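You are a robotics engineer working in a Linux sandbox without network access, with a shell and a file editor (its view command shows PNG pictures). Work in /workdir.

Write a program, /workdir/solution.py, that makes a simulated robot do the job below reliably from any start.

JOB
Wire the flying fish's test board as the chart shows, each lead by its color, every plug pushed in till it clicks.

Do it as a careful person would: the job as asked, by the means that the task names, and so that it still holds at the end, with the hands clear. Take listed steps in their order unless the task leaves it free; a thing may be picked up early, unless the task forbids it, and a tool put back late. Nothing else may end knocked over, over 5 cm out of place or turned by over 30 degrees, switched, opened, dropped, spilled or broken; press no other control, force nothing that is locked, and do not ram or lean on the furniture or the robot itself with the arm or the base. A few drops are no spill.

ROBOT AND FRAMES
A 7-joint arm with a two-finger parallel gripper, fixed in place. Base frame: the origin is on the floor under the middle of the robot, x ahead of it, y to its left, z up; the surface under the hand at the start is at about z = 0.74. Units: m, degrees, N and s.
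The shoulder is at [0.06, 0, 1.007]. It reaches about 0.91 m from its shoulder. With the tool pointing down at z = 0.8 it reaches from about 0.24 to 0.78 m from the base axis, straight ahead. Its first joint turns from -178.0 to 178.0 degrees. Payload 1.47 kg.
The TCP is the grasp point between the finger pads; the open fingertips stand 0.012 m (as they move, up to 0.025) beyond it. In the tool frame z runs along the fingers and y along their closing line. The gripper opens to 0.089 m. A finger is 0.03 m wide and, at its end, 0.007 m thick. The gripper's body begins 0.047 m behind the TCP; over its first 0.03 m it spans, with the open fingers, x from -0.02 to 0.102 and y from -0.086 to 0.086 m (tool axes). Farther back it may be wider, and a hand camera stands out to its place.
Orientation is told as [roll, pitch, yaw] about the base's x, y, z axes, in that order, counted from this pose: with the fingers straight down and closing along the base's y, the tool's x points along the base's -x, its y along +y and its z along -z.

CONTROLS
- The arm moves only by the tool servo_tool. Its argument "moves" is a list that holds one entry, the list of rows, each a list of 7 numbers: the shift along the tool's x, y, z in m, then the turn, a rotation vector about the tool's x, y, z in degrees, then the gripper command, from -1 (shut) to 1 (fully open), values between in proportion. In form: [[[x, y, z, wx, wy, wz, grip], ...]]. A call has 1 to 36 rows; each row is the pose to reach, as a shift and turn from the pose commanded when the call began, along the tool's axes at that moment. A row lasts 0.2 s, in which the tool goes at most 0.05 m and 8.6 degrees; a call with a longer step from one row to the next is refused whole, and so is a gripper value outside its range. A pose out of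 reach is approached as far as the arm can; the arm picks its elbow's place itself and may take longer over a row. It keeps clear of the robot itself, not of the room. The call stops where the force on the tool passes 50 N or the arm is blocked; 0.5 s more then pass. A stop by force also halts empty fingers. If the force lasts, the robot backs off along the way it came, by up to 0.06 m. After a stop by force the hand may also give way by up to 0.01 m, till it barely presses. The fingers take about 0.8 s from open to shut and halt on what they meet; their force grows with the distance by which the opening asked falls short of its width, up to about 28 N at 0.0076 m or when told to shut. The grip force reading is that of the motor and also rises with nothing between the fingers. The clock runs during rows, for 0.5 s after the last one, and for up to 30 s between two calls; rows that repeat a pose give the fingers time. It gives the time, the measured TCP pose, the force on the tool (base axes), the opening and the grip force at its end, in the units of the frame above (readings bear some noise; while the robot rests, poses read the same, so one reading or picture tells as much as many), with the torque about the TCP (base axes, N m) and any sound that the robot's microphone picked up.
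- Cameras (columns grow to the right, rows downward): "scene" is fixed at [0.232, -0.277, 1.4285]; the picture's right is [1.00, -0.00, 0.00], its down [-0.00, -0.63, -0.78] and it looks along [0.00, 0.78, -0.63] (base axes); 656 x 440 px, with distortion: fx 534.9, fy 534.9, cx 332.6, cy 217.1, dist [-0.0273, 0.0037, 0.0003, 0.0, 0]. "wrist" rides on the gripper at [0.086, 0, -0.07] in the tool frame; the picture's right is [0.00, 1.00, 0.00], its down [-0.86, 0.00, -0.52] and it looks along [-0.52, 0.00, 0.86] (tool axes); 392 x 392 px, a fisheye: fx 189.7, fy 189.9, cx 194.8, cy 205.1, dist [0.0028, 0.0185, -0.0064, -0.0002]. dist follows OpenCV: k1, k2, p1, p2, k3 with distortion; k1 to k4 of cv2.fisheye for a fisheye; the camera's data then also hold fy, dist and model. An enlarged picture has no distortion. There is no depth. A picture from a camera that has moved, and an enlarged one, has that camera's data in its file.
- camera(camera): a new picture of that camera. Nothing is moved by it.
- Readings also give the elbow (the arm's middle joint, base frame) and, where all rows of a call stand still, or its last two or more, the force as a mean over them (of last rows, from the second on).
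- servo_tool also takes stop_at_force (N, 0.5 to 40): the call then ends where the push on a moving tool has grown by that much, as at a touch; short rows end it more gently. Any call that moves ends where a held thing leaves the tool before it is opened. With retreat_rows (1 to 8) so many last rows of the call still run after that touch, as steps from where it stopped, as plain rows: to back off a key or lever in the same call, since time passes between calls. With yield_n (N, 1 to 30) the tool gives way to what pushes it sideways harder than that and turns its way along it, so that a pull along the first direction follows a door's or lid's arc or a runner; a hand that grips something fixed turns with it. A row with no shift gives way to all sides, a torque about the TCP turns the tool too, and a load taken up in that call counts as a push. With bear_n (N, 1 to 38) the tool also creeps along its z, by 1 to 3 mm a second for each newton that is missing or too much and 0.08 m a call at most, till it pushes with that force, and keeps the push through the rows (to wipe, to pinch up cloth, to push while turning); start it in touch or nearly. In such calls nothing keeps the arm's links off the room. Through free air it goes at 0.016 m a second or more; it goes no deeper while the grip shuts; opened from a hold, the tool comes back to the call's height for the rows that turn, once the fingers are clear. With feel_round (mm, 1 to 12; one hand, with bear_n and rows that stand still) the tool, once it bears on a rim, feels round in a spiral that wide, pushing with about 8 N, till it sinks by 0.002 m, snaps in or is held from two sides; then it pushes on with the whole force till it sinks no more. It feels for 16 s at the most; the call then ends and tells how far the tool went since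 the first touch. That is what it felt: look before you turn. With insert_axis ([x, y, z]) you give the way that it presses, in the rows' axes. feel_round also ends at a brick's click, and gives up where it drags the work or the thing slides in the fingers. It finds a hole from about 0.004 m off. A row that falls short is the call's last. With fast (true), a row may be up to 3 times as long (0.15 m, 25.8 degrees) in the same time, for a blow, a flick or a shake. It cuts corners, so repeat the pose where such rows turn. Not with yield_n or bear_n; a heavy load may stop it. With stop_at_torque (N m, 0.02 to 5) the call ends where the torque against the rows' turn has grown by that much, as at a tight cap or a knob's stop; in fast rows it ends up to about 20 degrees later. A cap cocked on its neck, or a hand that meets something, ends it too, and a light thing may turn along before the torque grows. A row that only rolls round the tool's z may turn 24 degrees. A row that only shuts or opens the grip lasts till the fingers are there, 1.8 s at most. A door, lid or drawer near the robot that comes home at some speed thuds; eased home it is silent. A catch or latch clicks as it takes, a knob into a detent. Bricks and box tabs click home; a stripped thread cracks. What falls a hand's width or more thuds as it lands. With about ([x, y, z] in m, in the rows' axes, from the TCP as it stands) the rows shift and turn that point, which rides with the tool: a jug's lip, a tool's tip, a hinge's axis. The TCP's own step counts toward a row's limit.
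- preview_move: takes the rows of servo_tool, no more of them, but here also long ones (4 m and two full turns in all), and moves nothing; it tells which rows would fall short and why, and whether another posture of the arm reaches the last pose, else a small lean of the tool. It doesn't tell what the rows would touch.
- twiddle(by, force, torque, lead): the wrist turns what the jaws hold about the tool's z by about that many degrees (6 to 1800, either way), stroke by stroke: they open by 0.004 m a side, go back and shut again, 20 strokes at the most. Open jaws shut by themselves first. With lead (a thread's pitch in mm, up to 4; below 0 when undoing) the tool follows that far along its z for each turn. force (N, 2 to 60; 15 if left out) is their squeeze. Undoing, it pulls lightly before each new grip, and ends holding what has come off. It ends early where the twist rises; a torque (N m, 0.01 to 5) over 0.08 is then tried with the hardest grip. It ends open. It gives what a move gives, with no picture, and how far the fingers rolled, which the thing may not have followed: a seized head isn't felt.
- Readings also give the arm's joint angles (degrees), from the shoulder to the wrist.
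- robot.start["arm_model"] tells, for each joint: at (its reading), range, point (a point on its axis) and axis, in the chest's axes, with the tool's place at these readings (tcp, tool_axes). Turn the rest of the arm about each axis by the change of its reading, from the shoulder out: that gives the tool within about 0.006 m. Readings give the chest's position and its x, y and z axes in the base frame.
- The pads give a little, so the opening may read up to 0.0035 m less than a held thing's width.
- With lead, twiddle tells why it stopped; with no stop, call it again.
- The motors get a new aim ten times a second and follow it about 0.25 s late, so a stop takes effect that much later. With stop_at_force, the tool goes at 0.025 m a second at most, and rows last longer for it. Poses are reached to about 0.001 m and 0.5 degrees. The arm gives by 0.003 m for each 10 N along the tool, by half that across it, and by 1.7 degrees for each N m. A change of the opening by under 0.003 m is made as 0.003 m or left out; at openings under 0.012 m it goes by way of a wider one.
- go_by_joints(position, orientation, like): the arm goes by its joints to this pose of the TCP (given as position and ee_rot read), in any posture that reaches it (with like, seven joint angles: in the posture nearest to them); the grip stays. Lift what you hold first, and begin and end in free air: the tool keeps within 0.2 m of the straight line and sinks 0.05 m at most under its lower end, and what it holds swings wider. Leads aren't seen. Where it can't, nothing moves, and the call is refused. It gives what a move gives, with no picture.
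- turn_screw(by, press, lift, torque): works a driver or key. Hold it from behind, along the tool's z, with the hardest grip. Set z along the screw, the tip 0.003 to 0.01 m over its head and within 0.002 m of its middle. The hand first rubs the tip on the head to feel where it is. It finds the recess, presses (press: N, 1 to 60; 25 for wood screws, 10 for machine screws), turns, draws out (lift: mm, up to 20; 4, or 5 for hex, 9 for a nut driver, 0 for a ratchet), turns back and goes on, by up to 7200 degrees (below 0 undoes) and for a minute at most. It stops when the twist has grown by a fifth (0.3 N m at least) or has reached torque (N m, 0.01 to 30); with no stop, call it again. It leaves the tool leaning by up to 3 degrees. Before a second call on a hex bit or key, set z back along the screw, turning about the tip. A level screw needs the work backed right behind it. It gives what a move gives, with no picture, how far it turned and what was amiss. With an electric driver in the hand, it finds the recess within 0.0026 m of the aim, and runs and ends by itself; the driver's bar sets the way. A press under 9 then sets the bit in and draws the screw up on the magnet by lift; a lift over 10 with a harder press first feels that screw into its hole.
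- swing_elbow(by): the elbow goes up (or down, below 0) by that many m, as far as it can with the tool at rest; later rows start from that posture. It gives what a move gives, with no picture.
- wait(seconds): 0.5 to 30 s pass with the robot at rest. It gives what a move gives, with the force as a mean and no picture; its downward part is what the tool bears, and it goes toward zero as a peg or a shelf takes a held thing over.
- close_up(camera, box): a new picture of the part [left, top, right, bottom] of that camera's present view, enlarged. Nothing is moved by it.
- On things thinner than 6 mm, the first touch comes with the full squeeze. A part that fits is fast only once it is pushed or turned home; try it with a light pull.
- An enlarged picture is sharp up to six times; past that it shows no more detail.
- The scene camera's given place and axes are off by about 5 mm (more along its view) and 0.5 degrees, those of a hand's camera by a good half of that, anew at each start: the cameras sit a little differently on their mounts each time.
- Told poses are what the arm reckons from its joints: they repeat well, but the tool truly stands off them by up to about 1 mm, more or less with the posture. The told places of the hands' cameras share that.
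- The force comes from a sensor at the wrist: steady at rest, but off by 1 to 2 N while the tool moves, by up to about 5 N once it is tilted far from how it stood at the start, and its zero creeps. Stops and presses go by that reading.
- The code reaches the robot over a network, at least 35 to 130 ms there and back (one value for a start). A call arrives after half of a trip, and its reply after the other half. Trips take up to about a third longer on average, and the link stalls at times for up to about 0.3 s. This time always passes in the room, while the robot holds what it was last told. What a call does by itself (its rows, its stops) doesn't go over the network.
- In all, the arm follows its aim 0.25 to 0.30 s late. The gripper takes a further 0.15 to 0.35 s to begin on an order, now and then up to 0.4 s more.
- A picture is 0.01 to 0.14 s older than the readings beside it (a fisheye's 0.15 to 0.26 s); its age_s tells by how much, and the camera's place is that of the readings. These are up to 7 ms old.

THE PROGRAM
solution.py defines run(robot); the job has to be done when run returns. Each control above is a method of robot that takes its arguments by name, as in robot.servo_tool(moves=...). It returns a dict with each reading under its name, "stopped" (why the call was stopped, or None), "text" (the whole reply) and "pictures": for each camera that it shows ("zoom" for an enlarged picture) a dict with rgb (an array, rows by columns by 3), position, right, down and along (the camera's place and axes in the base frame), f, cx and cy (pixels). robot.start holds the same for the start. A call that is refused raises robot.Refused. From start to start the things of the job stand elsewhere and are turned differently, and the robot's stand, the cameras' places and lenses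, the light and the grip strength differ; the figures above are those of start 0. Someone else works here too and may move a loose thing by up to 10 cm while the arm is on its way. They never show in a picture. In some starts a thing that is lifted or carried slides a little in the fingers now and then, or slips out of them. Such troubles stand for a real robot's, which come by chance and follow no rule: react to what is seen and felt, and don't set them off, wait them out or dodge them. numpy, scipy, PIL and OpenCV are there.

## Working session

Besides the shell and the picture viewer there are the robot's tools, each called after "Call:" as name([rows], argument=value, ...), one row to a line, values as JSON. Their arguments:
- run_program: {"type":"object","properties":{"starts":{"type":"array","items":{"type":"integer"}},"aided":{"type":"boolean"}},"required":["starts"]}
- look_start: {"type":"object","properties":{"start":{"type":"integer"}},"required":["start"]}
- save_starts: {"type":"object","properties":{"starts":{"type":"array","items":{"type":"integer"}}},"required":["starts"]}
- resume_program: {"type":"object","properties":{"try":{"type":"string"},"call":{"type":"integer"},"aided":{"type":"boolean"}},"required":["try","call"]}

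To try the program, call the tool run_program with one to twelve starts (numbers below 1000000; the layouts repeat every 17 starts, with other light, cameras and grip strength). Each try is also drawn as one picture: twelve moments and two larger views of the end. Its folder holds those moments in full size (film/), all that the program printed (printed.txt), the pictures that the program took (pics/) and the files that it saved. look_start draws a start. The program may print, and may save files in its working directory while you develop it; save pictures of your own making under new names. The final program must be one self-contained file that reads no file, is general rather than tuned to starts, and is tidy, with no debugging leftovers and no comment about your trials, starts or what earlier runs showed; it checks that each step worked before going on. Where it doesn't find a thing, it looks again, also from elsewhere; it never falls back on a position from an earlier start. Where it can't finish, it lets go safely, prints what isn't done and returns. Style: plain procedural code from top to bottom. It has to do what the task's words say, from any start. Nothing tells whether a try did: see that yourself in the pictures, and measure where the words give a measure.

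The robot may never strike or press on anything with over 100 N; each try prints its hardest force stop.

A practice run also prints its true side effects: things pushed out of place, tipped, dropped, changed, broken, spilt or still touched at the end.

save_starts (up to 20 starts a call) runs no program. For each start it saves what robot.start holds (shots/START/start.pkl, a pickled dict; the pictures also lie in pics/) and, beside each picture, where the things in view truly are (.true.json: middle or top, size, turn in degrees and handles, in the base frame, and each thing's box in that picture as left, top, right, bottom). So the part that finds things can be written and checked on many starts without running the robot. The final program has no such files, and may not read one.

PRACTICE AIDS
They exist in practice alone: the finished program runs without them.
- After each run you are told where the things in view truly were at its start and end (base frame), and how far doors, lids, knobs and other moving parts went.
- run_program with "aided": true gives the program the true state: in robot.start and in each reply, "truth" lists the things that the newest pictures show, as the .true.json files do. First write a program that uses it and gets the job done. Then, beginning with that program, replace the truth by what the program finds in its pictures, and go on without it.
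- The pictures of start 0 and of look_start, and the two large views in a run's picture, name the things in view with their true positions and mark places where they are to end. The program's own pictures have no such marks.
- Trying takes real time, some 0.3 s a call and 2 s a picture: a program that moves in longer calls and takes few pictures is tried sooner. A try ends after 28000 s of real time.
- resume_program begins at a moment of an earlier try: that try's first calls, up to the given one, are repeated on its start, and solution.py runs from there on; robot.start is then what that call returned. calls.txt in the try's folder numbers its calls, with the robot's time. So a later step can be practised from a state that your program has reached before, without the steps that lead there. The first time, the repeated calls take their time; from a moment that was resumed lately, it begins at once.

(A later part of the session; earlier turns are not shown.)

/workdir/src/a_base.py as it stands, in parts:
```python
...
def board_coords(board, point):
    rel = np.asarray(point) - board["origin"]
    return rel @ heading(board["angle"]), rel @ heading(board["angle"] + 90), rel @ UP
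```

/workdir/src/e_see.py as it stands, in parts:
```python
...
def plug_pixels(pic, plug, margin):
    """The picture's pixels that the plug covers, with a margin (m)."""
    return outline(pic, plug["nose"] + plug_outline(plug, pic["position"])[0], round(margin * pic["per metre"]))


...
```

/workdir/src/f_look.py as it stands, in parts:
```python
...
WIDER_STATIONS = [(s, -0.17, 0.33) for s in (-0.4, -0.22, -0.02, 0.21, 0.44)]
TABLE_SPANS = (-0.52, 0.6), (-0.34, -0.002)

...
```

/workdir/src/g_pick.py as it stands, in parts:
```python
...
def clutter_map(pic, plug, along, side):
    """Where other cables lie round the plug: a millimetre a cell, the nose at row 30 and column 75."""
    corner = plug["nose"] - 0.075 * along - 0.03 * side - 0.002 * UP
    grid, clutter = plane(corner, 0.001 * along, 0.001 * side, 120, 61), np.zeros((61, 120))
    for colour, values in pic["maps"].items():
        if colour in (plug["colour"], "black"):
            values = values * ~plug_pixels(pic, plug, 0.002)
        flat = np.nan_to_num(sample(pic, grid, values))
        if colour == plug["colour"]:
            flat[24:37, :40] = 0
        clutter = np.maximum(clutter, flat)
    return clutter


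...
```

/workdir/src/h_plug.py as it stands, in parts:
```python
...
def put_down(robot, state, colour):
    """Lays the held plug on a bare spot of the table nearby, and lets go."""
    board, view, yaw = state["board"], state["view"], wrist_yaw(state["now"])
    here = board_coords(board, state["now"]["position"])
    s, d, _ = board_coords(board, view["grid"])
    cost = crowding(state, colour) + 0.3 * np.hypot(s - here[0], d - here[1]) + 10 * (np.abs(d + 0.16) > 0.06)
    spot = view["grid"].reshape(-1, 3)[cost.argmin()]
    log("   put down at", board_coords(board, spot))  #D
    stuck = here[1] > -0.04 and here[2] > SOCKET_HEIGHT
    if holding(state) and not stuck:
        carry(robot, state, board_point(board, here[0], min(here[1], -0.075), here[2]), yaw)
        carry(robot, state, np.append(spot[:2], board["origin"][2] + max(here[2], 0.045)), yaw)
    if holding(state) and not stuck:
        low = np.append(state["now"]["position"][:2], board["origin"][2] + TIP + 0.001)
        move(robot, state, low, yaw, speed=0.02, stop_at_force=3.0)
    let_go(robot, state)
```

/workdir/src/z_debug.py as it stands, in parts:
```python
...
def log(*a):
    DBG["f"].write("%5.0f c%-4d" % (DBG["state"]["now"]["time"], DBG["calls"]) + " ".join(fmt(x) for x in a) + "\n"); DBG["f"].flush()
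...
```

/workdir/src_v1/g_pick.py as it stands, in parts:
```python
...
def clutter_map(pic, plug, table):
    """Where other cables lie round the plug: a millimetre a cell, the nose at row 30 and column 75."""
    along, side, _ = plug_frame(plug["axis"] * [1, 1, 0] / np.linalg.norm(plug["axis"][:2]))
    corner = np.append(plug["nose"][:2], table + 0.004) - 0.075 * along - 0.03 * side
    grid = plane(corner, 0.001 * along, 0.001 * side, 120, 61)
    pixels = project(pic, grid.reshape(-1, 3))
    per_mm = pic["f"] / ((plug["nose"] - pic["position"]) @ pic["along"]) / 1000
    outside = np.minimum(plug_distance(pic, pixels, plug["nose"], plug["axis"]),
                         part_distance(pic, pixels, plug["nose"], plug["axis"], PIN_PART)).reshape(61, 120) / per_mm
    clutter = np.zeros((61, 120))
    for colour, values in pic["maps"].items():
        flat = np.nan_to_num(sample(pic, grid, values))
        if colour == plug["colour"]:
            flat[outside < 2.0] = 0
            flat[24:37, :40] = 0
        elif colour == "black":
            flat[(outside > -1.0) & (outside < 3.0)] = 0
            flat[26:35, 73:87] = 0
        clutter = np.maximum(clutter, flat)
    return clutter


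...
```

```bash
        lengths[(reached > 0) & np.isinf(lengths)] = 0.013 + 0.001 * step
    return np.where(own, lengths, np.inf)


def far_end(view, colour, point):
    """The last that shows of this lead, going along it from the point (with none, from its thickest part)."""
    grid = view["grid"].reshape(-1, 3)
    point = grid[cv2.blur(view["maps"][colour], (15, 15)).argmax()] if point is None else point
    return grid[np.nan_to_num(cable_lengths(view, colour, point), posinf=0.0).argmax()]


def plan_pinch(state, colour, end):
    """Where to pinch this lead's cable: a straight, bare stretch not far along it from that end. None if there is none."""
    board, view = state["board"], state["view"]
    lengths, everything = cable_lengths(view, colour, end), np.max(list(view["maps"].values()), axis=0)
    others = np.max([values for other, values in view["maps"].items() if other != colour], axis=0)
    angles = np.arange(0, 180, 10)
    costs = np.array([bar_sums(view["maps"][colour], angle, [(-15, 15, 0, 1, -1.0)])
                      + bar_sums(everything, angle, [(-18, 18, 6, 20, 12.0)])
                      + bar_sums(others, angle, [(-18, 18, 0, 6, 6.0)]) for angle in angles])
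    cost = costs.min(0) + 4 * np.abs(lengths - 0.06) + 10 * (board_coords(board, view["grid"])[1] < -0.28)
    for spot in state["pinched"]:
        cost += 0.7 * (np.linalg.norm((view["grid"] - spot)[..., :2], axis=-1) < 0.02)
    for j, i in zip(*np.unravel_index(np.argsort(cost, axis=None)[:1500:3], cost.shape)):
        landing = np.append(view["grid"][j, i, :2], board["origin"][2] + TIP)
        yaw = bearing(landing) - 270 + (board["angle"] + angles[costs[:, j, i].argmin()] - bearing(landing) + 90) % 180
        if cost[j, i] < 3 and clearance(state, landing + hand_points(0.018) @ upright(yaw).T) > 0.003:
            return {"yaw": yaw, "lean": (0.0, 0.0, 0.0), "opening": 0.018, "landing": landing, "flat": True,
                    "length": lengths[j, i], "cost": cost[j, i]}
    return None


def drag_goal(state, colour, end, plan):
    """Where to take the pinched cable so that the plug, trailing behind it, comes to lie in the open."""
    board, view = state["board"], state["view"]
    goals = view["grid"][::10, ::10]
    back = (end - goals) * [1, 1, 0]
    way = np.linalg.norm(back, axis=-1) + 1e-6
    rests = goals + back * (0.9 * plan["length"] / way)[..., None]
    cost = 8 * np.nan_to_num(sample(view, rests, crowding(state, colour)), nan=1.0)
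    cost += 2 * np.linalg.norm(goals - plan["landing"], axis=-1) + 30 * np.maximum(0, plan["length"] + 0.06 - way)
    cost += 30 * np.maximum(0, np.abs(board_coords(board, rests)[1] + 0.17) - 0.06)
    s, d, _ = board_coords(board, goals)
    cost += 10 * ((np.abs(d + 0.18) > 0.09) | (np.abs(s - 0.08) > 0.42))
    for name in next(set(sockets) for each, *sockets in CHART if each == colour) & state["seated"]:
        span = np.linalg.norm(goals - socket_point(state, name, -0.05), axis=-1)
        cost += 60 * np.maximum(0, span + plan["length"] + 0.06 - CABLE_LENGTH)
    return goals.reshape(-1, 3)[cost.argmin()]


def drag_lead(robot, state, colour, end):
    """Pinches a lead's cable and pulls the plug at this end out into the open. Tells whether it could be pinched."""
    plan = plan_pinch(state, colour, end)
    if plan is None:
        return False
    goal, landing = drag_goal(state, colour, end, plan), plan["landing"]
    log("   drag", colour, board_coords(state["board"], landing), "to", board_coords(state["board"], goal), {k: plan[k] for k in ("yaw", "length", "cost")})  #D
    state["pinched"].append(landing)
    travel(robot, state, landing, plan["yaw"])
    pinched = lower_fingers(robot, state, plan) < 0.005 and set_opening(robot, state, 0.0)["grip_width"] < 0.006
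    log("   pinched", pinched, state["now"]["grip_width"])  #D
    if pinched:
        yaw = plan["yaw"] + yaw_in_range(plan["yaw"], goal) - (bearing(goal) - 180 + wrap(plan["yaw"] - bearing(goal) + 180))
        for place in (landing, goal):
            move(robot, state, np.append(place[:2], landing[2] + 0.018), yaw, speed=0.05, stop_at_force=4.0)
        log("   dragged", state["now"]["stopped"], state["now"]["grip_width"], state["now"]["ft_force"])  #D
        low = np.append(state["now"]["position"][:2], landing[2] + 0.004)
        move(robot, state, low, yaw, speed=0.025, stop_at_force=3.0)
    let_go(robot, state)
    return pinched
E
rm src/i_run.py; cat > src/j_run.py <<'E'


TANGLED = 45.0      # a grip that costs more isn't tried: the lead is dragged clear first


def choose(state, loose):
    """The plug to take next, its socket and what its grip costs.

    Uncovered plugs go first, then begun leads and plugs near the board; none is seated over a loose one if that can wait."""
    board, options = state["board"], []
    for plug in loose:
        plan = plan_grip(state, state["view"], plug)
        failures = sum(np.linalg.norm(spot - plug["nose"]) < 0.012 for spot in state["failed"])
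        plug["cost"] = min(TANGLED + 1, (plan["cost"] if plan else np.inf) + 30 * failures) + 10 * failures
    for colour, *sockets in CHART:
        free = [name for name in sockets if name not in state["seated"]]
        plugs = [plug for plug in loose if plug["colour"] == colour]
        foreign = [board_coords(board, plug["nose"] - 0.013 * plug["axis"]) for plug in loose if plug["colour"] != colour]
        buried = sum(abs(s - SOCKETS[name]) < 0.035 and d > -0.1 for s, d, _ in foreign for name in free)
        for plug in plugs:
            s, d, _ = board_coords(board, plug["nose"])
            cost = plug["cost"] - 150 * d - 25 * (len(free) == 1) + 15 * buried
            name = min(free, key=lambda name: abs(SOCKETS[name] - s))
            for other in [other for other in plugs if other is not plug and "socket" not in plug]:
                on_left = np.cross(plug["axis"] + other["axis"], plug["nose"] - other["nose"])[2] > 0
                name = free[0 if on_left else 1]
                cost += 0.4 * other["cost"] + 1000 * ("socket" in other)
                cost += 150 * max(0.0, np.linalg.norm(other["nose"] - socket_point(state, name)) - 0.25)
            log("   option", colour, name, (s, d), "score", plug["score"], "grip", plug["cost"], "cost", cost)  #D
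            options.append((cost, len(options), plug, name))
    return min(options)[2:]


def wire_plug(robot, state, plug, name):
    """Takes one plug to its socket. Tells whether it clicked in; the hand ends empty either way."""
    colour, table = plug["colour"], state["board"]["origin"][2]
    found = inspect_plug(robot, state, plug)
    plan = found and plan_grip(state, found[1], found[0])
    log("   plan", plan and dict({k: v for k, v in plan.items() if k in ("cost", "yaw", "lean", "opening", "flat")}, off=plug_frame(found[0]["axis"]) @ (plan["landing"] - plan["place"])))  #D
    if not plan or plan["cost"] > TANGLED:
        return False
    plug, zero = found[0], np.array(state["now"]["ft_force"])
    if not grip_plug(robot, state, plan):
        let_go(robot, state)
        return False
    if "socket" in plug:
        home = state["now"]["position"] + socket_point(state, plug["socket"]) - plug["nose"]
        pull_out(robot, state, zero, home)
    elif plan["cost"] < 3 and plan["flat"] and len(state["depth errors"]) < 3:
        held = plug_in_hand(robot, state, colour)
        error = held and held[0][2] - (state["now"]["position"][2] - table - PLUG_RADIUS)
        state["depth errors"] += [error] * bool(held and abs(error) < 0.004)
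    if lift_clear(robot, state) and seat_plug(robot, state, colour, name):
        let_go(robot, state)
        return True
    put_down(robot, state, colour)
    return False


def uncover_plug(robot, state):
    """Drags at a lead whose plug doesn't show. Tells whether there was one to pinch."""
    for colour, *sockets in CHART:
        seated = [name for name in sockets if name in state["seated"]]
        if len(seated) < 2:
            start = socket_point(state, seated[0], -0.045) if seated else None
            if drag_lead(robot, state, colour, far_end(state["view"], colour, start)):
                return True
    return False


def wire_board(robot, state):
    """Looks the table over and wires one plug after another, till all sit or nothing more can be done."""
    for _ in range(45):
        checkpoint(state)  #D
        loose = survey(robot, state, STATIONS)
        if len(state["seated"]) == len(SOCKETS):
            return
        loose = loose or survey(robot, state, WIDER_STATIONS)
        if not loose:
            if not uncover_plug(robot, state):
                return
            continue
        plug, name = choose(state, loose)
        log("TAKE", plug["colour"], name, plug["cost"])  #D
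        if plug["cost"] > TANGLED and "socket" not in plug:
            if drag_lead(robot, state, plug["colour"], plug["nose"] - 0.026 * plug["axis"]):
                continue
        if wire_plug(robot, state, plug, name):
            state["seated"].add(name)
            state["vacant"].clear()
        else:
            log("   FAILED")  #D
            state["failed"].append(plug["nose"])


def run(robot):
    start = robot.start
    axes, camera = tool_axes(start), start["pictures"].get("wrist") or robot.camera(camera="wrist")["pictures"]["wrist"]
    mount = dict(camera, position=axes.T @ (camera["position"] - start["position"]),
                 **{name: axes.T @ camera[name] for name in ("right", "down", "along")})
    state = {"now": start, "opening": 0.0, "mount": mount, "board": {"origin": 0.74 * UP}, "seated": set(),
             "vacant": set(), "failed": [], "pinched": [], "depth errors": [], "socket errors": []}
    begin(robot, state)  #D
    try:
        if "error" in state:  #D
            wire_board(robot, state)  #D
        elif locate_board(robot, state):  #D
            wire_board(robot, state)  #D
        if False:  #D
            pass  #D
    except robot.Refused as refusal:
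        print("A call was refused:", refusal)
        let_go(robot, state)
    missing = [name for name in SOCKETS if name not in state["seated"]]
    print("Not done: no plug in " + ", ".join(missing) + "." if missing else "All ten plugs are in.")
    finish(state)  #D
E
python3 - <<'E'
s=open('/workdir/src/j_run.py').read()
s=s.replace('''        if "error" in state:  #D
            wire_board(robot, state)  #D
        elif locate_board(robot, state):  #D
            wire_board(robot, state)  #D
        if False:  #D
            pass  #D
''','''        if locate_board(robot, state):
            wire_board(robot, state)
''').replace('start["pictures"].get("wrist") or robot.camera(camera="wrist")["pictures"]["wrist"]','start["pictures"]["wrist"]')
s=s.replace('''    start = robot.start
''','''    start = robot.start
    start = start if "wrist" in start.get("pictures", {}) else robot.camera(camera="wrist")  #D
''')
open('/workdir/src/j_run.py','w').write(s)
s=open('/workdir/src/f_look.py').read()
s=s.replace('''Tells if that worked."""
    table =''','''Tells if that worked."""
    if "error" in state: return True  #D
    table =''')
open('/workdir/src/f_look.py','w').write(s)
s=open('/workdir/src/z_debug.py').read()
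s=s.replace('''    if "views" in state: dump("survey", [p for s, p in state["views"]], {})\n''','').replace('"views"','"view"')
s=s.replace('''if r.get("heard") and not k.get("feel_round"): log("   HEARD", r["heard"])''','''if r.get("heard") and r["heard"] != "snap": log("   HEARD", r["heard"])
            if r.get("stopped") and "as much as was asked" not in r["stopped"]: log("   STOPPED", r["stopped"])''')
s=s.replace('''saved = pickle.loads(RESUME); state.update(saved); DBG["calls"] = saved["calls"]''','''saved = pickle.loads(RESUME); state.update(saved); DBG["calls"] = saved["calls"] + 1''')
s=s.replace('''print("failed attempts", len(state["failed"]))''','''print("failed attempts", len(state["failed"]), "drags", len(state["pinched"]))''')
open('/workdir/src/z_debug.py','w').write(s)
E
./build.sh && cat > tmp/t12.py <<'E'
exec(open('tmp/load.py').read())
ims=[]
for fn,seated in (('d003',[]),('d041',['BATTERY','SWITCH IN','RECEIVER 1','POD'])):
    d=pickle.load(open('runs/011_start1/%s_survey.pkl'%fn,'rb'))
    state=dict(d['state'],seated=set(seated),vacant=set(),failed=[],pinched=[],now=d['now'])
    P=[paint(p,state,0.3) for p in d['pics']]
    log=lambda *a: print(*a)
    it=iter(P)
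    travel=lambda *a: None
    close_look=lambda *a: next(it)
    t=time.time()
    loose=survey(None,state,[(0,0,0)]*4); print(time.time()-t)
    plug,name=choose(state,loose); print(time.time()-t, plug['colour'],name)
    v=state['view']; im=painted(v)//2+bright(v['rgb'])//2
    for p in loose:
        a,b=project(v,[p['nose'],p['nose']-0.026*p['axis']]).astype(int); cv2.arrowedLine(im,tuple(b),tuple(a),(255,0,255),1)
        if 'socket' in p: continue
        end=p['nose']-0.026*p['axis']
        plan=plan_pinch(state,p['colour'],end)
        if plan:
            g=drag_goal(state,p['colour'],end,plan)
            a,b,c=project(v,[plan['landing'],g,plan['landing']+0.015*heading(plan['yaw'])]).astype(int); cv2.arrowedLine(im,tuple(a),tuple(b),(0,255,255),1,tipLength=0.05); cv2.line(im,tuple(2*a-c),tuple(c),(0,0,0),2)
    print(time.time()-t)
    ims.append(im[::-1])
mont(ims,1,'tmp/a.png',(1120,338))
E
python3 tmp/t12.py | cut -c1-200
```

```text
   found red [1.4474927186965942, 1.445971965789795, 0.8053357601165771]
   found black [1.3660558462142944, 1.1766513586044312]
   found yellow [1.466330647468567, 1.4588631391525269, 0.8387812972068787, 0.827759325504303]
4.795623779296875
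   option red BATTERY (np.float64(-0.04849161120032703), np.float64(-0.17304354177835007)) score 1.4474927186965942 grip 0.12200133465230464 cost 30.92739533421233
   option red SWITCH IN (np.float64(-0.065427486479956), np.float64(-0.22435368473113707)) score 1.445971965789795 grip 8.150572965925676 cost 41.85242620945716
   option black SWITCH OUT (np.float64(-0.057270651828729285), np.float64(-0.0890232615855289)) score 1.3660558462142944 grip 4.189483451806154 cost 24.139402964942192
   option black RECEIVER PWR (np.float64(-0.06046007646036923), np.float64(-0.03513125193120875)) score 1.1766513586044312 grip 16.491075688266754 cost 23.436556858670528
   option yellow POD (np.float64(0.2867223622584873), np.float64(-0.14314824658883532)) score 1.466330647468567 grip 0.011097214207984506 cost 51.579454131920926
   option yellow RECEIVER 1 (np.float64(0.271640684869869), np.float64(-0.19441784143311383)) score 1.4588631391525269 grip 0.240299823469104 cost 64.89945200247833
   option blue RECEIVER 2 (np.float64(0.17294611618900127), np.float64(-0.13306969002003952)) score 1.3866064548492432 grip 25.99586707096132 cost 47.032283420493194
   option blue TAIL (np.float64(0.18697940962091839), np.float64(-0.18552714076934432)) score 1.3846653699874878 grip 2.6899071163148616 cost 40.917325060101035
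   option green RECEIVER 3 (np.float64(0.2821490095387573), np.float64(-0.045160875830690665)) score 1.4473521709442139 grip 15.0 cost 21.7741313746036
   option green LAMP (np.float64(0.2641692124745926), np.float64(-0.09658419860224021)) score 1.4393892288208008 grip 0.0 cost 20.48762979033603
4.875753879547119 green LAMP
12.586313962936401
   socket RECEIVER 2 False -0.00550626498203391 0.4017337425034897 1.0
   socket TAIL False -0.006312784620856017 0.42414474641985206 1.0
   socket LAMP False -0.003059679839690918 0.3772810277407584 1.0
   found green [1.4394563436508179, 1.3938689231872559]
2.714813232421875
   option black SWITCH OUT (np.float64(-0.05748479622963136), np.float64(-0.08913118610529015)) score 1.3718968629837036 grip 3.3991645773159687 cost 23.846386798115216
   option black RECEIVER PWR (np.float64(-0.06105498451494611), np.float64(-0.035462377667024106)) score 1.2367690801620483 grip 17.693860762514305 cost 24.37288324349431
   option blue RECEIVER 2 (np.float64(0.07991497145513271), np.float64(-0.00550626498203391)) score 1.2 grip 0.0 cost 0.8259397473050866
   option blue TAIL (np.float64(0.19988772522102208), np.float64(-0.006312784620856017)) score 1.2 grip 0.0 cost 0.9469176931284026
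   option green LAMP (np.float64(0.35030436842181195), np.float64(-0.003059679839690918)) score 1.2 grip 0.0 cost 0.4589519759536377
   option green RECEIVER 3 (np.float64(0.269252761137193), np.float64(-0.008099985540426487)) score 1.4394563436508179 grip 46.0 cost 1047.214997831064
2.8859786987304688 green LAMP
5.138668775558472
```

View /workdir/tmp/a.png

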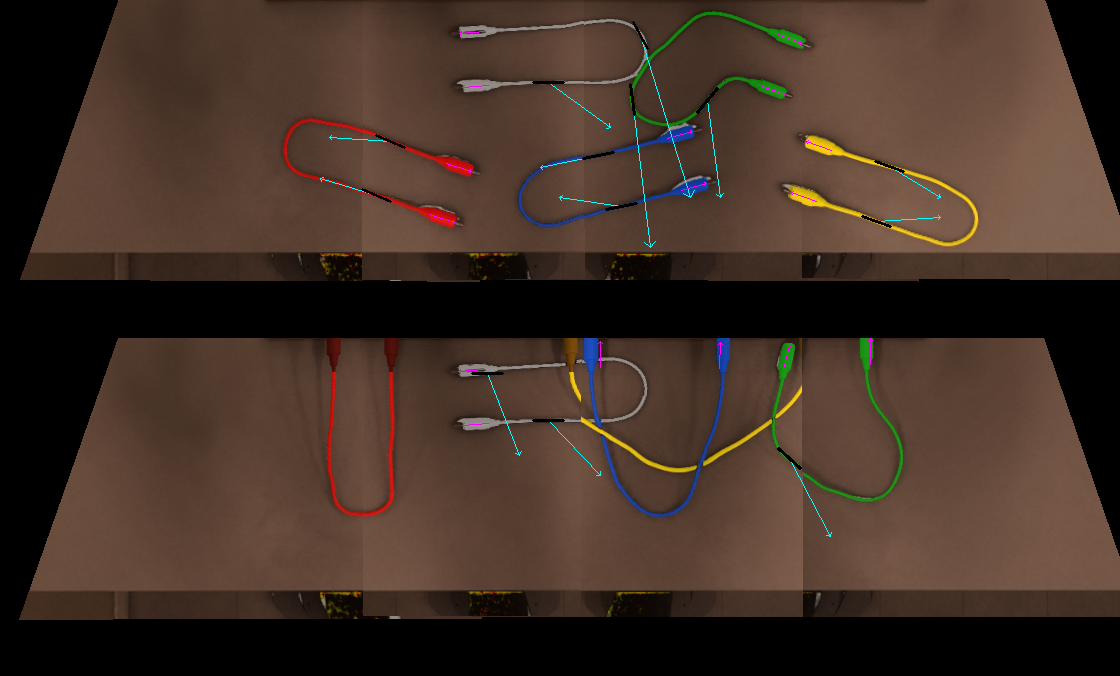

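```bash
cd /workdir && python3 - <<'E'
def sub(path, old, new):
    s=open(path).read(); assert old in s, (path, old); open(path,'w').write(s.replace(old,new))
sub('src/f_look.py','(-0.34, -0.002)','(-0.31, -0.002)')
sub('src/i_drag.py','[(-18, 18, 6, 20, 12.0)]','[(-18, 18, 5, 20, 12.0)]')
sub('src/i_drag.py','''    cost = costs.min(0) + 4 * np.abs(lengths - 0.06) + 10 * (board_coords(board, view["grid"])[1] < -0.28)
''','''    cost = costs.min(0) + 4 * np.abs(lengths - 0.06)
    cost += 10 * ((lengths < 0.03) | (board_coords(board, view["grid"])[1] < -0.245))
''')
sub('src/i_drag.py','np.abs(board_coords(board, rests)[1] + 0.17) - 0.06','np.abs(board_coords(board, rests)[1] + 0.155) - 0.055')
sub('src/i_drag.py','np.abs(d + 0.18) > 0.09','np.abs(d + 0.165) > 0.08')
sub('src/h_plug.py','np.abs(d + 0.16) > 0.06','np.abs(d + 0.15) > 0.05')
sub('src/g_pick.py','''        if colour in (plug["colour"], "black"):
''','''        if colour == "black":
            values = values * ((values > 0.97) | ~plug_pixels(pic, plug, 0.007))
        if colour in (plug["colour"], "black"):
''')
E
./build.sh
```

```text
(no output)
```

Call:
run_program(starts=[2,4,11], aided=true)

```text
start 2: the program ran to its end; ended at 818 s after 563 calls; force stops 0; side effects: none; picture: runs/014_start2/film.png
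truly, at the start (base frame, m): red lead middle [0.023, 0.574, 0.743]; red plug middle [0.102, 0.504, 0.746], turned -117.0 degrees; red plug middle [0.127, 0.552, 0.746], turned -117.0 degrees; black lead middle [0.262, 0.512, 0.744]; black plug middle [0.222, 0.558, 0.746], turned 20.0 degrees; black plug middle [0.273, 0.577, 0.746], turned 20.0 degrees; yellow lead middle [0.458, 0.237, 0.743]; yellow plug middle [0.378, 0.3, 0.746], turned 45.0 degrees; yellow plug middle [0.416, 0.339, 0.746], turned 45.0 degrees; blue lead middle [0.278, 0.476, 0.748]; blue plug middle [0.314, 0.489, 0.746], turned -130.0 degrees; blue plug middle [0.348, 0.53, 0.746], turned -129.0 degrees; green lead middle [0.397, 0.344, 0.743]; green plug middle [0.433, 0.241, 0.746], turned -141.0 degrees; green plug middle [0.474, 0.275, 0.746], turned -141.0 degrees
truly, at the end (base frame, m): red lead middle [0.144, 0.62, 0.757]; red plug middle [0.244, 0.662, 0.774], turned -45.0 degrees; red plug middle [0.191, 0.716, 0.774], turned -47.0 degrees; black lead middle [0.258, 0.565, 0.766]; black plug middle [0.274, 0.633, 0.773], turned -45.0 degrees; black plug middle [0.329, 0.577, 0.773], turned -45.0 degrees; yellow lead middle [0.383, 0.411, 0.755]; yellow plug middle [0.358, 0.548, 0.774], turned -43.0 degrees; yellow plug middle [0.524, 0.383, 0.774], turned -47.0 degrees; blue lead middle [0.371, 0.415, 0.765]; blue plug middle [0.471, 0.436, 0.775], turned -44.0 degrees; blue plug middle [0.386, 0.521, 0.774], turned -45.0 degrees; green lead middle [0.456, 0.378, 0.765]; green plug middle [0.414, 0.492, 0.774], turned -44.0 degrees
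All ten plugs are in.
failed attempts 1 drags 4

start 4: the program crashed; ended at 801 s after 576 calls; force stops 0; side effects: none; picture: runs/014_start4/film.png
truly, at the start (base frame, m): red lead middle [0.221, 0.491, 0.743]; red plug middle [0.306, 0.422, 0.746], turned -103.0 degrees; red plug middle [0.318, 0.474, 0.746], turned -103.0 degrees; black lead middle [0.341, 0.445, 0.743]; black plug middle [0.25, 0.503, 0.746], turned 39.0 degrees; black plug middle [0.292, 0.537, 0.746], turned 39.0 degrees; yellow lead middle [0.643, 0.238, 0.743]; yellow plug middle [0.543, 0.274, 0.746], turned 55.0 degrees; yellow plug middle [0.574, 0.319, 0.746], turned 55.0 degrees; blue lead middle [0.366, 0.38, 0.753]; blue plug middle [0.348, 0.351, 0.746], turned -167.0 degrees; blue plug middle [0.4, 0.364, 0.746], turned -167.0 degrees; green lead middle [0.612, 0.312, 0.743]; green plug middle [0.657, 0.222, 0.746], turned -147.0 degrees; green plug middle [0.703, 0.251, 0.746], turned -147.0 degrees
truly, at the end (base frame, m): red lead middle [0.221, 0.491, 0.743]; red plug middle [0.306, 0.422, 0.746], turned -103.0 degrees; red plug middle [0.318, 0.474, 0.746], turned -103.0 degrees; black lead middle [0.341, 0.445, 0.743]; black plug middle [0.25, 0.503, 0.746], turned 39.0 degrees; black plug middle [0.292, 0.537, 0.746], turned 39.0 degrees; yellow lead middle [0.53, 0.282, 0.748]; yellow plug middle [0.454, 0.408, 0.746], turned 3.0 degrees; yellow plug middle [0.665, 0.312, 0.774], turned -46.0 degrees; blue lead middle [0.366, 0.38, 0.753]; blue plug middle [0.348, 0.351, 0.746], turned -167.0 degrees; blue plug middle [0.4, 0.364, 0.746], turned -167.0 degrees; green lead middle [0.6, 0.325, 0.764]; green plug middle [0.718, 0.26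, 0.774], turned -47.0 degrees; green plug middle [0.555, 0.421, 0.773], turned -47.0 degrees
Traceback (most recent call last):
  File "solution.py", line 1030, in run
    wire_board(robot, state)
    ~~~~~~~~~~^^^^^^^^^^^^^^
  File "solution.py", line 998, in wire_board
    loose = survey(robot, state, STATIONS)
  File "solution.py", line 544, in survey
    loose = check_sockets(state, pics)
  File "solution.py", line 530, in check_sockets
    hanging += [dict(plug, score=1.2)] * (plug["filled"] > 0.7 and name not in state["vacant"])
               ~~~~~~~~~~~~~~~~~~~~~~~~^~~~~~~~~~~~~~~~~~~~~~~~~~~~~~~~~~~~~~~~~~~~~~~~~~~~~~~~
TypeError: can't multiply sequence by non-int of type 'numpy.bool'

start 11: the program crashed; ended at 519 s after 372 calls; force stops 0; side effects: none; picture: runs/014_start11/film.png
truly, at the start (base frame, m): red lead middle [0.099, 0.571, 0.743]; red plug middle [0.155, 0.481, 0.746], turned -134.0 degrees; red plug middle [0.192, 0.52, 0.746], turned -134.0 degrees; black lead middle [0.274, 0.59, 0.743]; black plug middle [0.173, 0.598, 0.746], turned 78.0 degrees; black plug middle [0.184, 0.651, 0.746], turned 78.0 degrees; yellow lead middle [0.505, 0.291, 0.743]; yellow plug middle [0.404, 0.323, 0.746], turned 58.0 degrees; yellow plug middle [0.433, 0.369, 0.746], turned 58.0 degrees; blue lead middle [0.221, 0.456, 0.743]; blue plug middle [0.262, 0.363, 0.746], turned -118.0 degrees; blue plug middle [0.287, 0.41, 0.746], turned -118.0 degrees; green lead middle [0.486, 0.371, 0.743]; green plug middle [0.531, 0.274, 0.746], turned -141.0 degrees; green plug middle [0.573, 0.309, 0.746], turned -141.0 degrees
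truly, at the end (base frame, m): red lead middle [0.094, 0.606, 0.75]; red plug middle [0.155, 0.481, 0.746], turned -132.0 degrees; red plug middle [0.191, 0.715, 0.774], turned -45.0 degrees; black lead middle [0.211, 0.573, 0.757]; black plug middle [0.274, 0.633, 0.774], turned -45.0 degrees; black plug middle [0.329, 0.577, 0.774], turned -47.0 degrees; yellow lead middle [0.387, 0.407, 0.757]; yellow plug middle [0.358, 0.548, 0.774], turned -44.0 degrees; yellow plug middle [0.524, 0.383, 0.774], turned -46.0 degrees; blue lead middle [0.351, 0.441, 0.758]; blue plug middle [0.471, 0.436, 0.774], turned -45.0 degrees; blue plug middle [0.386, 0.52, 0.774], turned -45.0 degrees; green lead middle [0.451, 0.361, 0.743]; green plug middle [0.34, 0.276, 0.746], turned 107.0 degrees; green plug middle [0.573, 0.309, 0.746], turned -139.0 degrees; wiring chart middle [0.571, 0.732, 0.873], turned -52.0 degrees
Traceback (most recent call last):
  File "solution.py", line 1030, in run
    wire_board(robot, state)
    ~~~~~~~~~~^^^^^^^^^^^^^^
  File "solution.py", line 998, in wire_board
    loose = survey(robot, state, STATIONS)
  File "solution.py", line 544, in survey
    loose = check_sockets(state, pics)
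  File "solution.py", line 530, in check_sockets
    hanging += [dict(plug, score=1.2)] * (plug["filled"] > 0.7 and name not in state["vacant"])
               ~~~~~~~~~~~~~~~~~~~~~~~~^~~~~~~~~~~~~~~~~~~~~~~~~~~~~~~~~~~~~~~~~~~~~~~~~~~~~~~~
TypeError: can't multiply sequence by non-int of type 'numpy.bool'
```

```bash
cd /workdir; cat > tmp/lg.sh <<'E'
#!/bin/bash
grep -v -e option -e ' step ' -e checkpoint runs/$1/log.txt | sed 's/stopped in row \([0-9]*\): the force on the tool changed by as much as was asked; the commanded pose now lies on the row.s line, as far along as the tool got/TOUCH\1/' | cut -c1-${2:-200}
E
chmod +x tmp/lg.sh; tmp/lg.sh 014_start2
```

```text
    4 c3   board {origin:[0.3412 0.5900 0.740], angle:-45.1} 0.777
   10 c5   table 0.739
   35 c25  calibrated {origin:[0.3397 0.5862 0.739], angle:-45.0} [-0.0007 0.0025 0.0007 -0.0001 -0.0036 0.0001] 43 10
   44 c31     found red [1.426 1.423 0.884]
   44 c31     found black [1.390 1.361 1.140 1.056 1.001]
   44 c31     found yellow [1.492 1.487 0.827 0.814]
   44 c31     found blue [1.399 1.382 0.808 0.807]
   44 c31  TAKE black RECEIVER PWR 7.5
   52 c35     fit black [-0.0509 -0.0479 0.0053] [-0.3430 0.939 -0.0119] score 1.371 filled 1.000 [0.6267 0.3566] err [-0.0023 -0.0009 -0.0017] tilt 90
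   52 c35     plan {cost:7.5, yaw:-69.9, lean:[-5 0.0000 0.0000], opening:0.0220, flat:True, off:[0.0000 0.0000 0.0000]}
   58 c39     down [0.0003 -0.0002 0.0008] True [-0.1000 -0.1000 0.700]
   60 c40     width 0.0129 [0.0000 -0.2000 0.3000]
   67 c44     in hand [21.7 1.221 23.9] tip -5.0 filled 1.000 edges 0.4406 err [-0.0010 -0.0014 -0.0029] tilt 90
   85 c62     CLICK RECEIVER PWR [-0.6322 -0.855 -1.868]
   95 c70     socket RECEIVER PWR True -0.0015 0.5188 0.724
   95 c70     found red [1.426 1.424 0.905]
   95 c70     found black [1.346 1.104 1.047 1.042 1.025]
   95 c70     found yellow [1.490 1.487 0.821 0.812]
   95 c70     found blue [1.407 1.402 0.833 0.829]
   95 c70  TAKE black SWITCH OUT 2.3
  104 c74     fit black [-0.0748 -0.0973 0.0068] [-0.3618 0.932 -0.0147] score 1.402 filled 1.000 [0.5468 0.3170] err [-0.0020 -0.0003 -0.0001] tilt 90
  104 c74     plan {cost:2.0, yaw:-68.8, lean:[0 0.0000 0.0000], opening:0.0195, flat:True, off:[0.0000 0.0013 0.0000]}
  112 c78     down [0.0007 0.0006 0.0012] True [-0.1000 0.3000 0.4000]
  113 c79     width 0.0123 [0.0000 0.5000 0.1000]
  113 c80     in hand [21.1 1.063 20.8] tip -0.6963 filled 0.974 edges 0.4722 err [-0.0027 -0.0015 -0.0016] tilt 90
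  120 c83     in hand [22.5 1.918 19.5] tip 0.0381 filled 1.000 edges 0.5450 err [-0.0004 -0.0023 -0.0009] tilt 90
  129 c91     no click SWITCH OUT
  135 c97     in hand [22.4 1.765 19.8] tip 0.6492 filled 1.000 edges 0.5302 err [-0.0004 -0.0020 -0.0009] tilt 91
  150 c112    CLICK SWITCH OUT [-0.5452 0.0563 -0.1425]
  160 c120    socket SWITCH OUT True -0.0016 0.4945 0.6025
  160 c120    socket RECEIVER PWR True -0.0007 0.5055 0.724
  160 c120    found red [1.428 1.423 0.913]
  160 c120    found yellow [1.484 1.466 0.802 0.800]
  160 c120    found blue [1.398 1.373 0.867 0.830]
  160 c120 TAKE blue RECEIVER 2 15.0
  168 c124    fit blue [0.0592 -0.0324 0.0062] [0.808 -0.5884 -0.0285] score 1.397 filled 1.000 [0.4179 0.2576] err [-0.0004 -0.0007 -0.0005] tilt 90
  168 c124    plan {cost:15.0, yaw:-216.1, lean:[10 0.0000 0.0000], opening:0.0220, flat:True, off:[0.0000 0.0000 0.0000]}
  177 c128    down [-0.0008 -0.0001 0.0009] True [-0.6000 -0.700 1.400]
  178 c129    width 0.0129 [0.1000 0.1000 0.0000]
  187 c133    in hand [22.3 1.939 21.6] tip 1.295 filled 1.000 edges 0.5865 err [0.0004 -0.0022 -0.0000] tilt 91
  205 c152    CLICK RECEIVER 2 [-0.6583 0.853 0.2745]
  216 c160    socket SWITCH OUT True -0.0007 0.4992 0.6191
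  216 c160    socket RECEIVER PWR True -0.0009 0.5156 0.724
  216 c160    found red [1.425 1.425 0.905]
  216 c160    found yellow [1.485 1.470 0.825 0.816]
  216 c160 TAKE red BATTERY 0.0000
  225 c164    fit red [-0.1126 -0.1714 0.0063] [0.892 -0.4515 -0.0199] score 1.445 filled 1.000 [0.4795 0.2793] err [-0.0001 -0.0012 -0.0005] tilt 90
  225 c164    plan {cost:0.0000, yaw:-206.8, lean:[0 0.0000 0.0000], opening:0.0220, flat:True, off:[0.0000 0.0000 0.0000]}
  232 c168    down [0.0003 0.0002 0.0015] True [-0.5000 -0.1000 0.2000]
  234 c169    width 0.0123 [-0.3000 0.0000 0.1000]
  234 c170    in hand [20.7 1.187 20.8] tip -1.115 filled 1.000 edges 0.3856 err [0.0005 -0.0008 -0.0011] tilt 90
  242 c173    in hand [19.6 1.985 19.5] tip 0.930 filled 1.000 edges 0.5252 err [-0.0011 -0.0022 -0.0015] tilt 91
  265 c195    CLICK BATTERY [-0.5812 -0.0641 0.0344]
  276 c203    socket SWITCH OUT True -0.0008 0.5029 0.6530
  276 c203    socket RECEIVER PWR True -0.0006 0.5021 0.707
  276 c203    found yellow [1.490 1.484 0.825 0.824]
  276 c203 TAKE red SWITCH IN 0.726
  286 c207    fit red [-0.0945 -0.2253 0.0056] [0.6780 -0.734 -0.0338] score 1.414 filled 1.000 [0.5255 0.3111] err [0.0001 0.0001 -0.0010] tilt 90
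  286 c207    plan {cost:0.0000, yaw:-227.3, lean:[0 0.0000 0.0000], opening:0.0220, flat:True, off:[0.0000 0.0000 0.0000]}
  293 c211    down [-0.0004 0.0001 0.0010] True [-0.1000 -0.1000 0.5000]
  294 c212    width 0.0123 [-0.3000 0.2000 0.3000]
  294 c213    in hand [22.9 0.723 18.7] tip 0.932 filled 1.000 edges 0.3634 err [0.0016 -0.0010 -0.0000] tilt 90
  304 c216    in hand [21.6 2.1 19.0] tip 0.903 filled 1.000 edges 0.5609 err [0.0003 -0.0020 -0.0002] tilt 90
  324 c234    CLICK SWITCH IN [-0.4766 -0.1155 0.6386]
  333 c242    socket SWITCH OUT True -0.0016 0.4651 0.6307
  333 c242    socket RECEIVER PWR True -0.0008 0.5091 0.747
  333 c242    found yellow [1.493 1.486 0.828 0.817]
  333 c242 TAKE yellow POD 13.2
  341 c246    fit yellow [0.2170 -0.1207 0.0060] [-0.703 0.711 -0.0326] score 1.467 filled 1.000 [0.4990 0.2829] err [-0.0023 -0.0001 -0.0008] tilt 90
  341 c246    plan {cost:15.1, yaw:-45.3, lean:[0 0.0000 0.0000], opening:0.0195, flat:True, off:[0.0300 0.0013 0.0010]}
  348 c250    down [-0.0000 0.0002 0.0011] True [-0.4000 0.1000 0.4000]
  351 c252    slid [0.0001 0.0002 -0.0006] False [-0.5000 0.4000 -0.2000]
  353 c253    width 0.0123 [-0.4000 0.4000 -0.3000]
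  360 c256    in hand [22.3 1.435 20.0] tip -0.0377 filled 1.000 edges 0.5770 err [-0.0005 -0.0014 -0.0013] tilt 90
  378 c274    CLICK POD [-0.709 0.0204 0.2628]
  388 c282    socket SWITCH OUT True -0.0011 0.4810 0.6631
  388 c282    socket RECEIVER PWR True -0.0009 0.5063 0.708
  388 c282    found yellow [1.484 0.838]
  388 c282    found green [1.435 1.391 0.806]
  388 c282 TAKE yellow RECEIVER 1 15.0
  396 c286    fit yellow [0.2166 -0.1749 0.0068] [-0.6896 0.724 -0.0311] score 1.461 filled 1.000 [0.4695 0.2843] err [-0.0019 -0.0008 0.0001] tilt 90
  396 c286    plan {cost:16.9, yaw:-46.4, lean:[0 0.0000 0.0000], opening:0.0195, flat:True, off:[0.0360 0.0012 0.0011]}
  403 c290    down [0.0006 0.0006 0.0013] True [-0.4000 0.4000 0.5000]
  407 c292    slid [-0.0003 -0.0004 -0.0006] False [-0.6000 0.4000 0.0000]
  408 c293    width 0.0123 [-0.6000 0.2000 0.1000]
  421 c297    in hand [21.8 1.754 20.2] tip -0.1044 filled 1.000 edges 0.5521 err [-0.0013 -0.0017 -0.0014] tilt 91
  438 c313    CLICK RECEIVER 1 [-0.6805 -0.3884 0.3821]
  448 c321    socket SWITCH OUT True -0.0011 0.4814 0.6041
  448 c321    socket RECEIVER PWR True -0.0011 0.4872 0.5733
  448 c321    found blue [1.092 0.845]
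  448 c321    found green [1.419 1.385 0.858 0.828 0.811]
  448 c321 TAKE blue TAIL 46.0
  448 c321    drag blue [0.1010 -0.0550 0.0250] to [-0.0100 -0.1300 0.0060] {yaw:-85.0, length:0.0720, cost:-0.6291}
  460 c326    down [0.0003 -0.0002 0.0012] True [-0.2000 0.6000 0.0000]
  462 c327    pinched True 0.0021
  465 c329    dragged TOUCH2 0.0021 [1.400 0.6000 -2.0]
  477 c339    socket SWITCH OUT True -0.0008 0.4789 0.5974
  477 c339    socket RECEIVER PWR True -0.0005 0.4870 0.5976
  477 c339    found green [1.432 1.393 0.822 0.812]
  477 c339 TAKE green RECEIVER 3 0.0000
  485 c343    fit green [0.3371 -0.1333 0.0074] [0.3505 -0.937 -0.0009] score 1.404 filled 1.000 [0.4490 0.2456] err [0.0003 -0.0002 0.0003] tilt 90
  485 c343    plan {cost:0.0000, yaw:-249.5, lean:[0 0.0000 0.0000], opening:0.0220, flat:True, off:[0.0000 0.0000 0.0000]}
  493 c347    down [0.0000 0.0001 0.0012] True [-0.2000 0.6000 0.5000]
  494 c348    width 0.0123 [-0.3000 0.2000 0.2000]
  507 c352    in hand [20.0 2.0 21.2] tip -0.855 filled 1.000 edges 0.4531 err [-0.0013 -0.0019 -0.0027] tilt 90
  524 c369    CLICK RECEIVER 3 [-0.6360 -1.083 -0.834]
  534 c377    socket SWITCH OUT True -0.0004 0.4805 0.6017
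  534 c377    socket RECEIVER PWR True -0.0006 0.4781 0.5826
  534 c377    found blue [1.363 0.812]
  534 c377    found green [1.399 0.835 0.830]
  534 c377 TAKE blue TAIL 46.0
  534 c377    drag blue [0.1040 -0.0750 0.0250] to [0.0200 -0.1500 0.0060] {yaw:-105.0, length:0.0340, cost:-0.775}
  547 c382    down [0.0001 0.0002 0.0011] True [0.0000 0.3000 0.3000]
  548 c383    pinched True 0.0021
  552 c385    dragged TOUCH3 0.0021 [1.500 1.500 -0.800]
  565 c395    socket SWITCH OUT True -0.0007 0.4810 0.5846
  565 c395    socket RECEIVER PWR True -0.0007 0.4958 0.6239
  565 c395    found green [1.410 0.851 0.847]
  565 c395 TAKE green LAMP 19.2
  575 c400    fit green [0.1495 -0.1283 0.0056] [-0.4606 -0.887 -0.0310] score 1.411 filled 1.000 [0.4167 0.2330] err [-0.0007 0.0009 -0.0011] tilt 90
  575 c400    plan {cost:18.5, yaw:-297.4, lean:[0 0.0000 0.0000], opening:0.0195, flat:True, off:[-0.0160 0.0013 -0.0005]}
  582 c404    down [0.0003 0.0005 0.0013] True [-0.3000 0.2000 0.0000]
  587 c407    slid [-0.0008 -0.0012 -0.0007] False [-0.3000 -0.1000 0.1000]
  588 c408    width 0.0123 [-0.6000 0.1000 0.2000]
  601 c412    in hand [30.9 1.863 19.3] tip 1.518 filled 1.000 edges 0.6660 err [-0.0004 -0.0016 -0.0008] tilt 90
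  618 c429    CLICK LAMP [-0.756 0.891 0.916]
  629 c437    socket SWITCH OUT True -0.0004 0.5002 0.6260
  629 c437    socket RECEIVER PWR True -0.0003 0.4952 0.722
  629 c437 TAKE blue TAIL 46.0
  629 c437    drag blue [0.0760 -0.1340 0.0250] to [0.0100 -0.1800 0.0060] {yaw:-105.0, length:0.0570, cost:-0.4929}
  641 c442    down [0.0003 0.0001 0.0011] True [-0.6000 0.0000 0.4000]
  642 c443    pinched True 0.0021
  648 c445    dragged None 0.0021 [0.1000 0.2000 -0.2000]
  661 c455    socket SWITCH OUT True -0.0007 0.4910 0.6463
  661 c455    socket RECEIVER PWR True -0.0007 0.4978 0.737
  661 c455 TAKE blue TAIL 46.0
  661 c455    drag blue [0.0040 -0.1390 0.0250] to [-0.0700 -0.1900 0.0060] {yaw:-105.0, length:0.0590, cost:-0.888}
  672 c460    down [-0.0000 0.0011 0.0042] True [-0.4000 0.1000 0.900]
  674 c461    pinched True 0.0000
  680 c463    dragged None 0.0000 [0.0000 0.2000 -0.1000]
  692 c473    socket SWITCH OUT True -0.0012 0.4772 0.6235
  692 c473    socket RECEIVER PWR True -0.0010 0.4956 0.6208
  692 c473    socket RECEIVER 1 True -0.0021 0.2851 1.000
  692 c473 TAKE blue TAIL 17.0
  700 c477    fit blue [0.0493 -0.1449 0.0132] [-0.1324 -0.976 0.1729] score 1.328 filled 1.000 [0.4529 0.2342] err [-0.0005 -0.0001 -0.0002] tilt 99
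  700 c477    plan {cost:34.5, yaw:-277.7, lean:[0 0.0000 0.0000], opening:0.0220, flat:True, off:[-0.0158 -0.0000 0.0028]}
  708 c481    down [0.0002 0.0003 0.0011] True [-0.4000 0.0000 0.3000]
  713 c484    slid [-0.0001 -0.0000 0.0004] False [0.0000 -0.2000 0.0000]
  715 c485    width 0.0129 [-0.1000 0.0000 0.2000]
  726 c489    in hand [33.0 1.190 30.6] tip -11.1 filled 1.000 edges 0.3875 err [-0.0032 -0.0014 -0.0085] tilt 89
  740 c504    no click TAIL
  750 c515    in hand [26.2 0.1809 16.9] tip 19.6 filled 0.4316 edges 0.2366 err [-0.0075 -0.0009 -0.0090] tilt 146
  750 c515    put down at [0.2430 -0.1390 0.0060]
  762 c520    FAILED
  770 c527    socket SWITCH OUT True -0.0008 0.4882 0.6167
  770 c527    socket RECEIVER PWR True -0.0011 0.4987 0.6022
  770 c527 TAKE blue TAIL 0.0000
  777 c531    fit blue [0.2529 -0.1047 0.0078] [0.953 0.3000 -0.0314] score 1.435 filled 1.000 [0.4113 0.2553] err [-0.0005 -0.0018 0.0001] tilt 90
  777 c531    plan {cost:0.0000, yaw:-162.5, lean:[0 0.0000 0.0000], opening:0.0220, flat:True, off:[0.0000 0.0000 0.0000]}
  784 c535    down [0.0004 0.0002 0.0011] True [-0.1000 0.0000 0.5000]
  786 c536    width 0.0129 [0.1000 0.2000 0.6000]
  792 c539    in hand [19.7 1.682 20.9] tip -1.044 filled 1.000 edges 0.5550 err [-0.0014 -0.0013 -0.0025] tilt 90
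  808 c555    CLICK TAIL [-0.733 -0.2314 0.0304]
  818 c563    socket SWITCH OUT True -0.0005 0.4810 0.5465
  818 c563    socket RECEIVER PWR True -0.0008 0.4930 0.721
```

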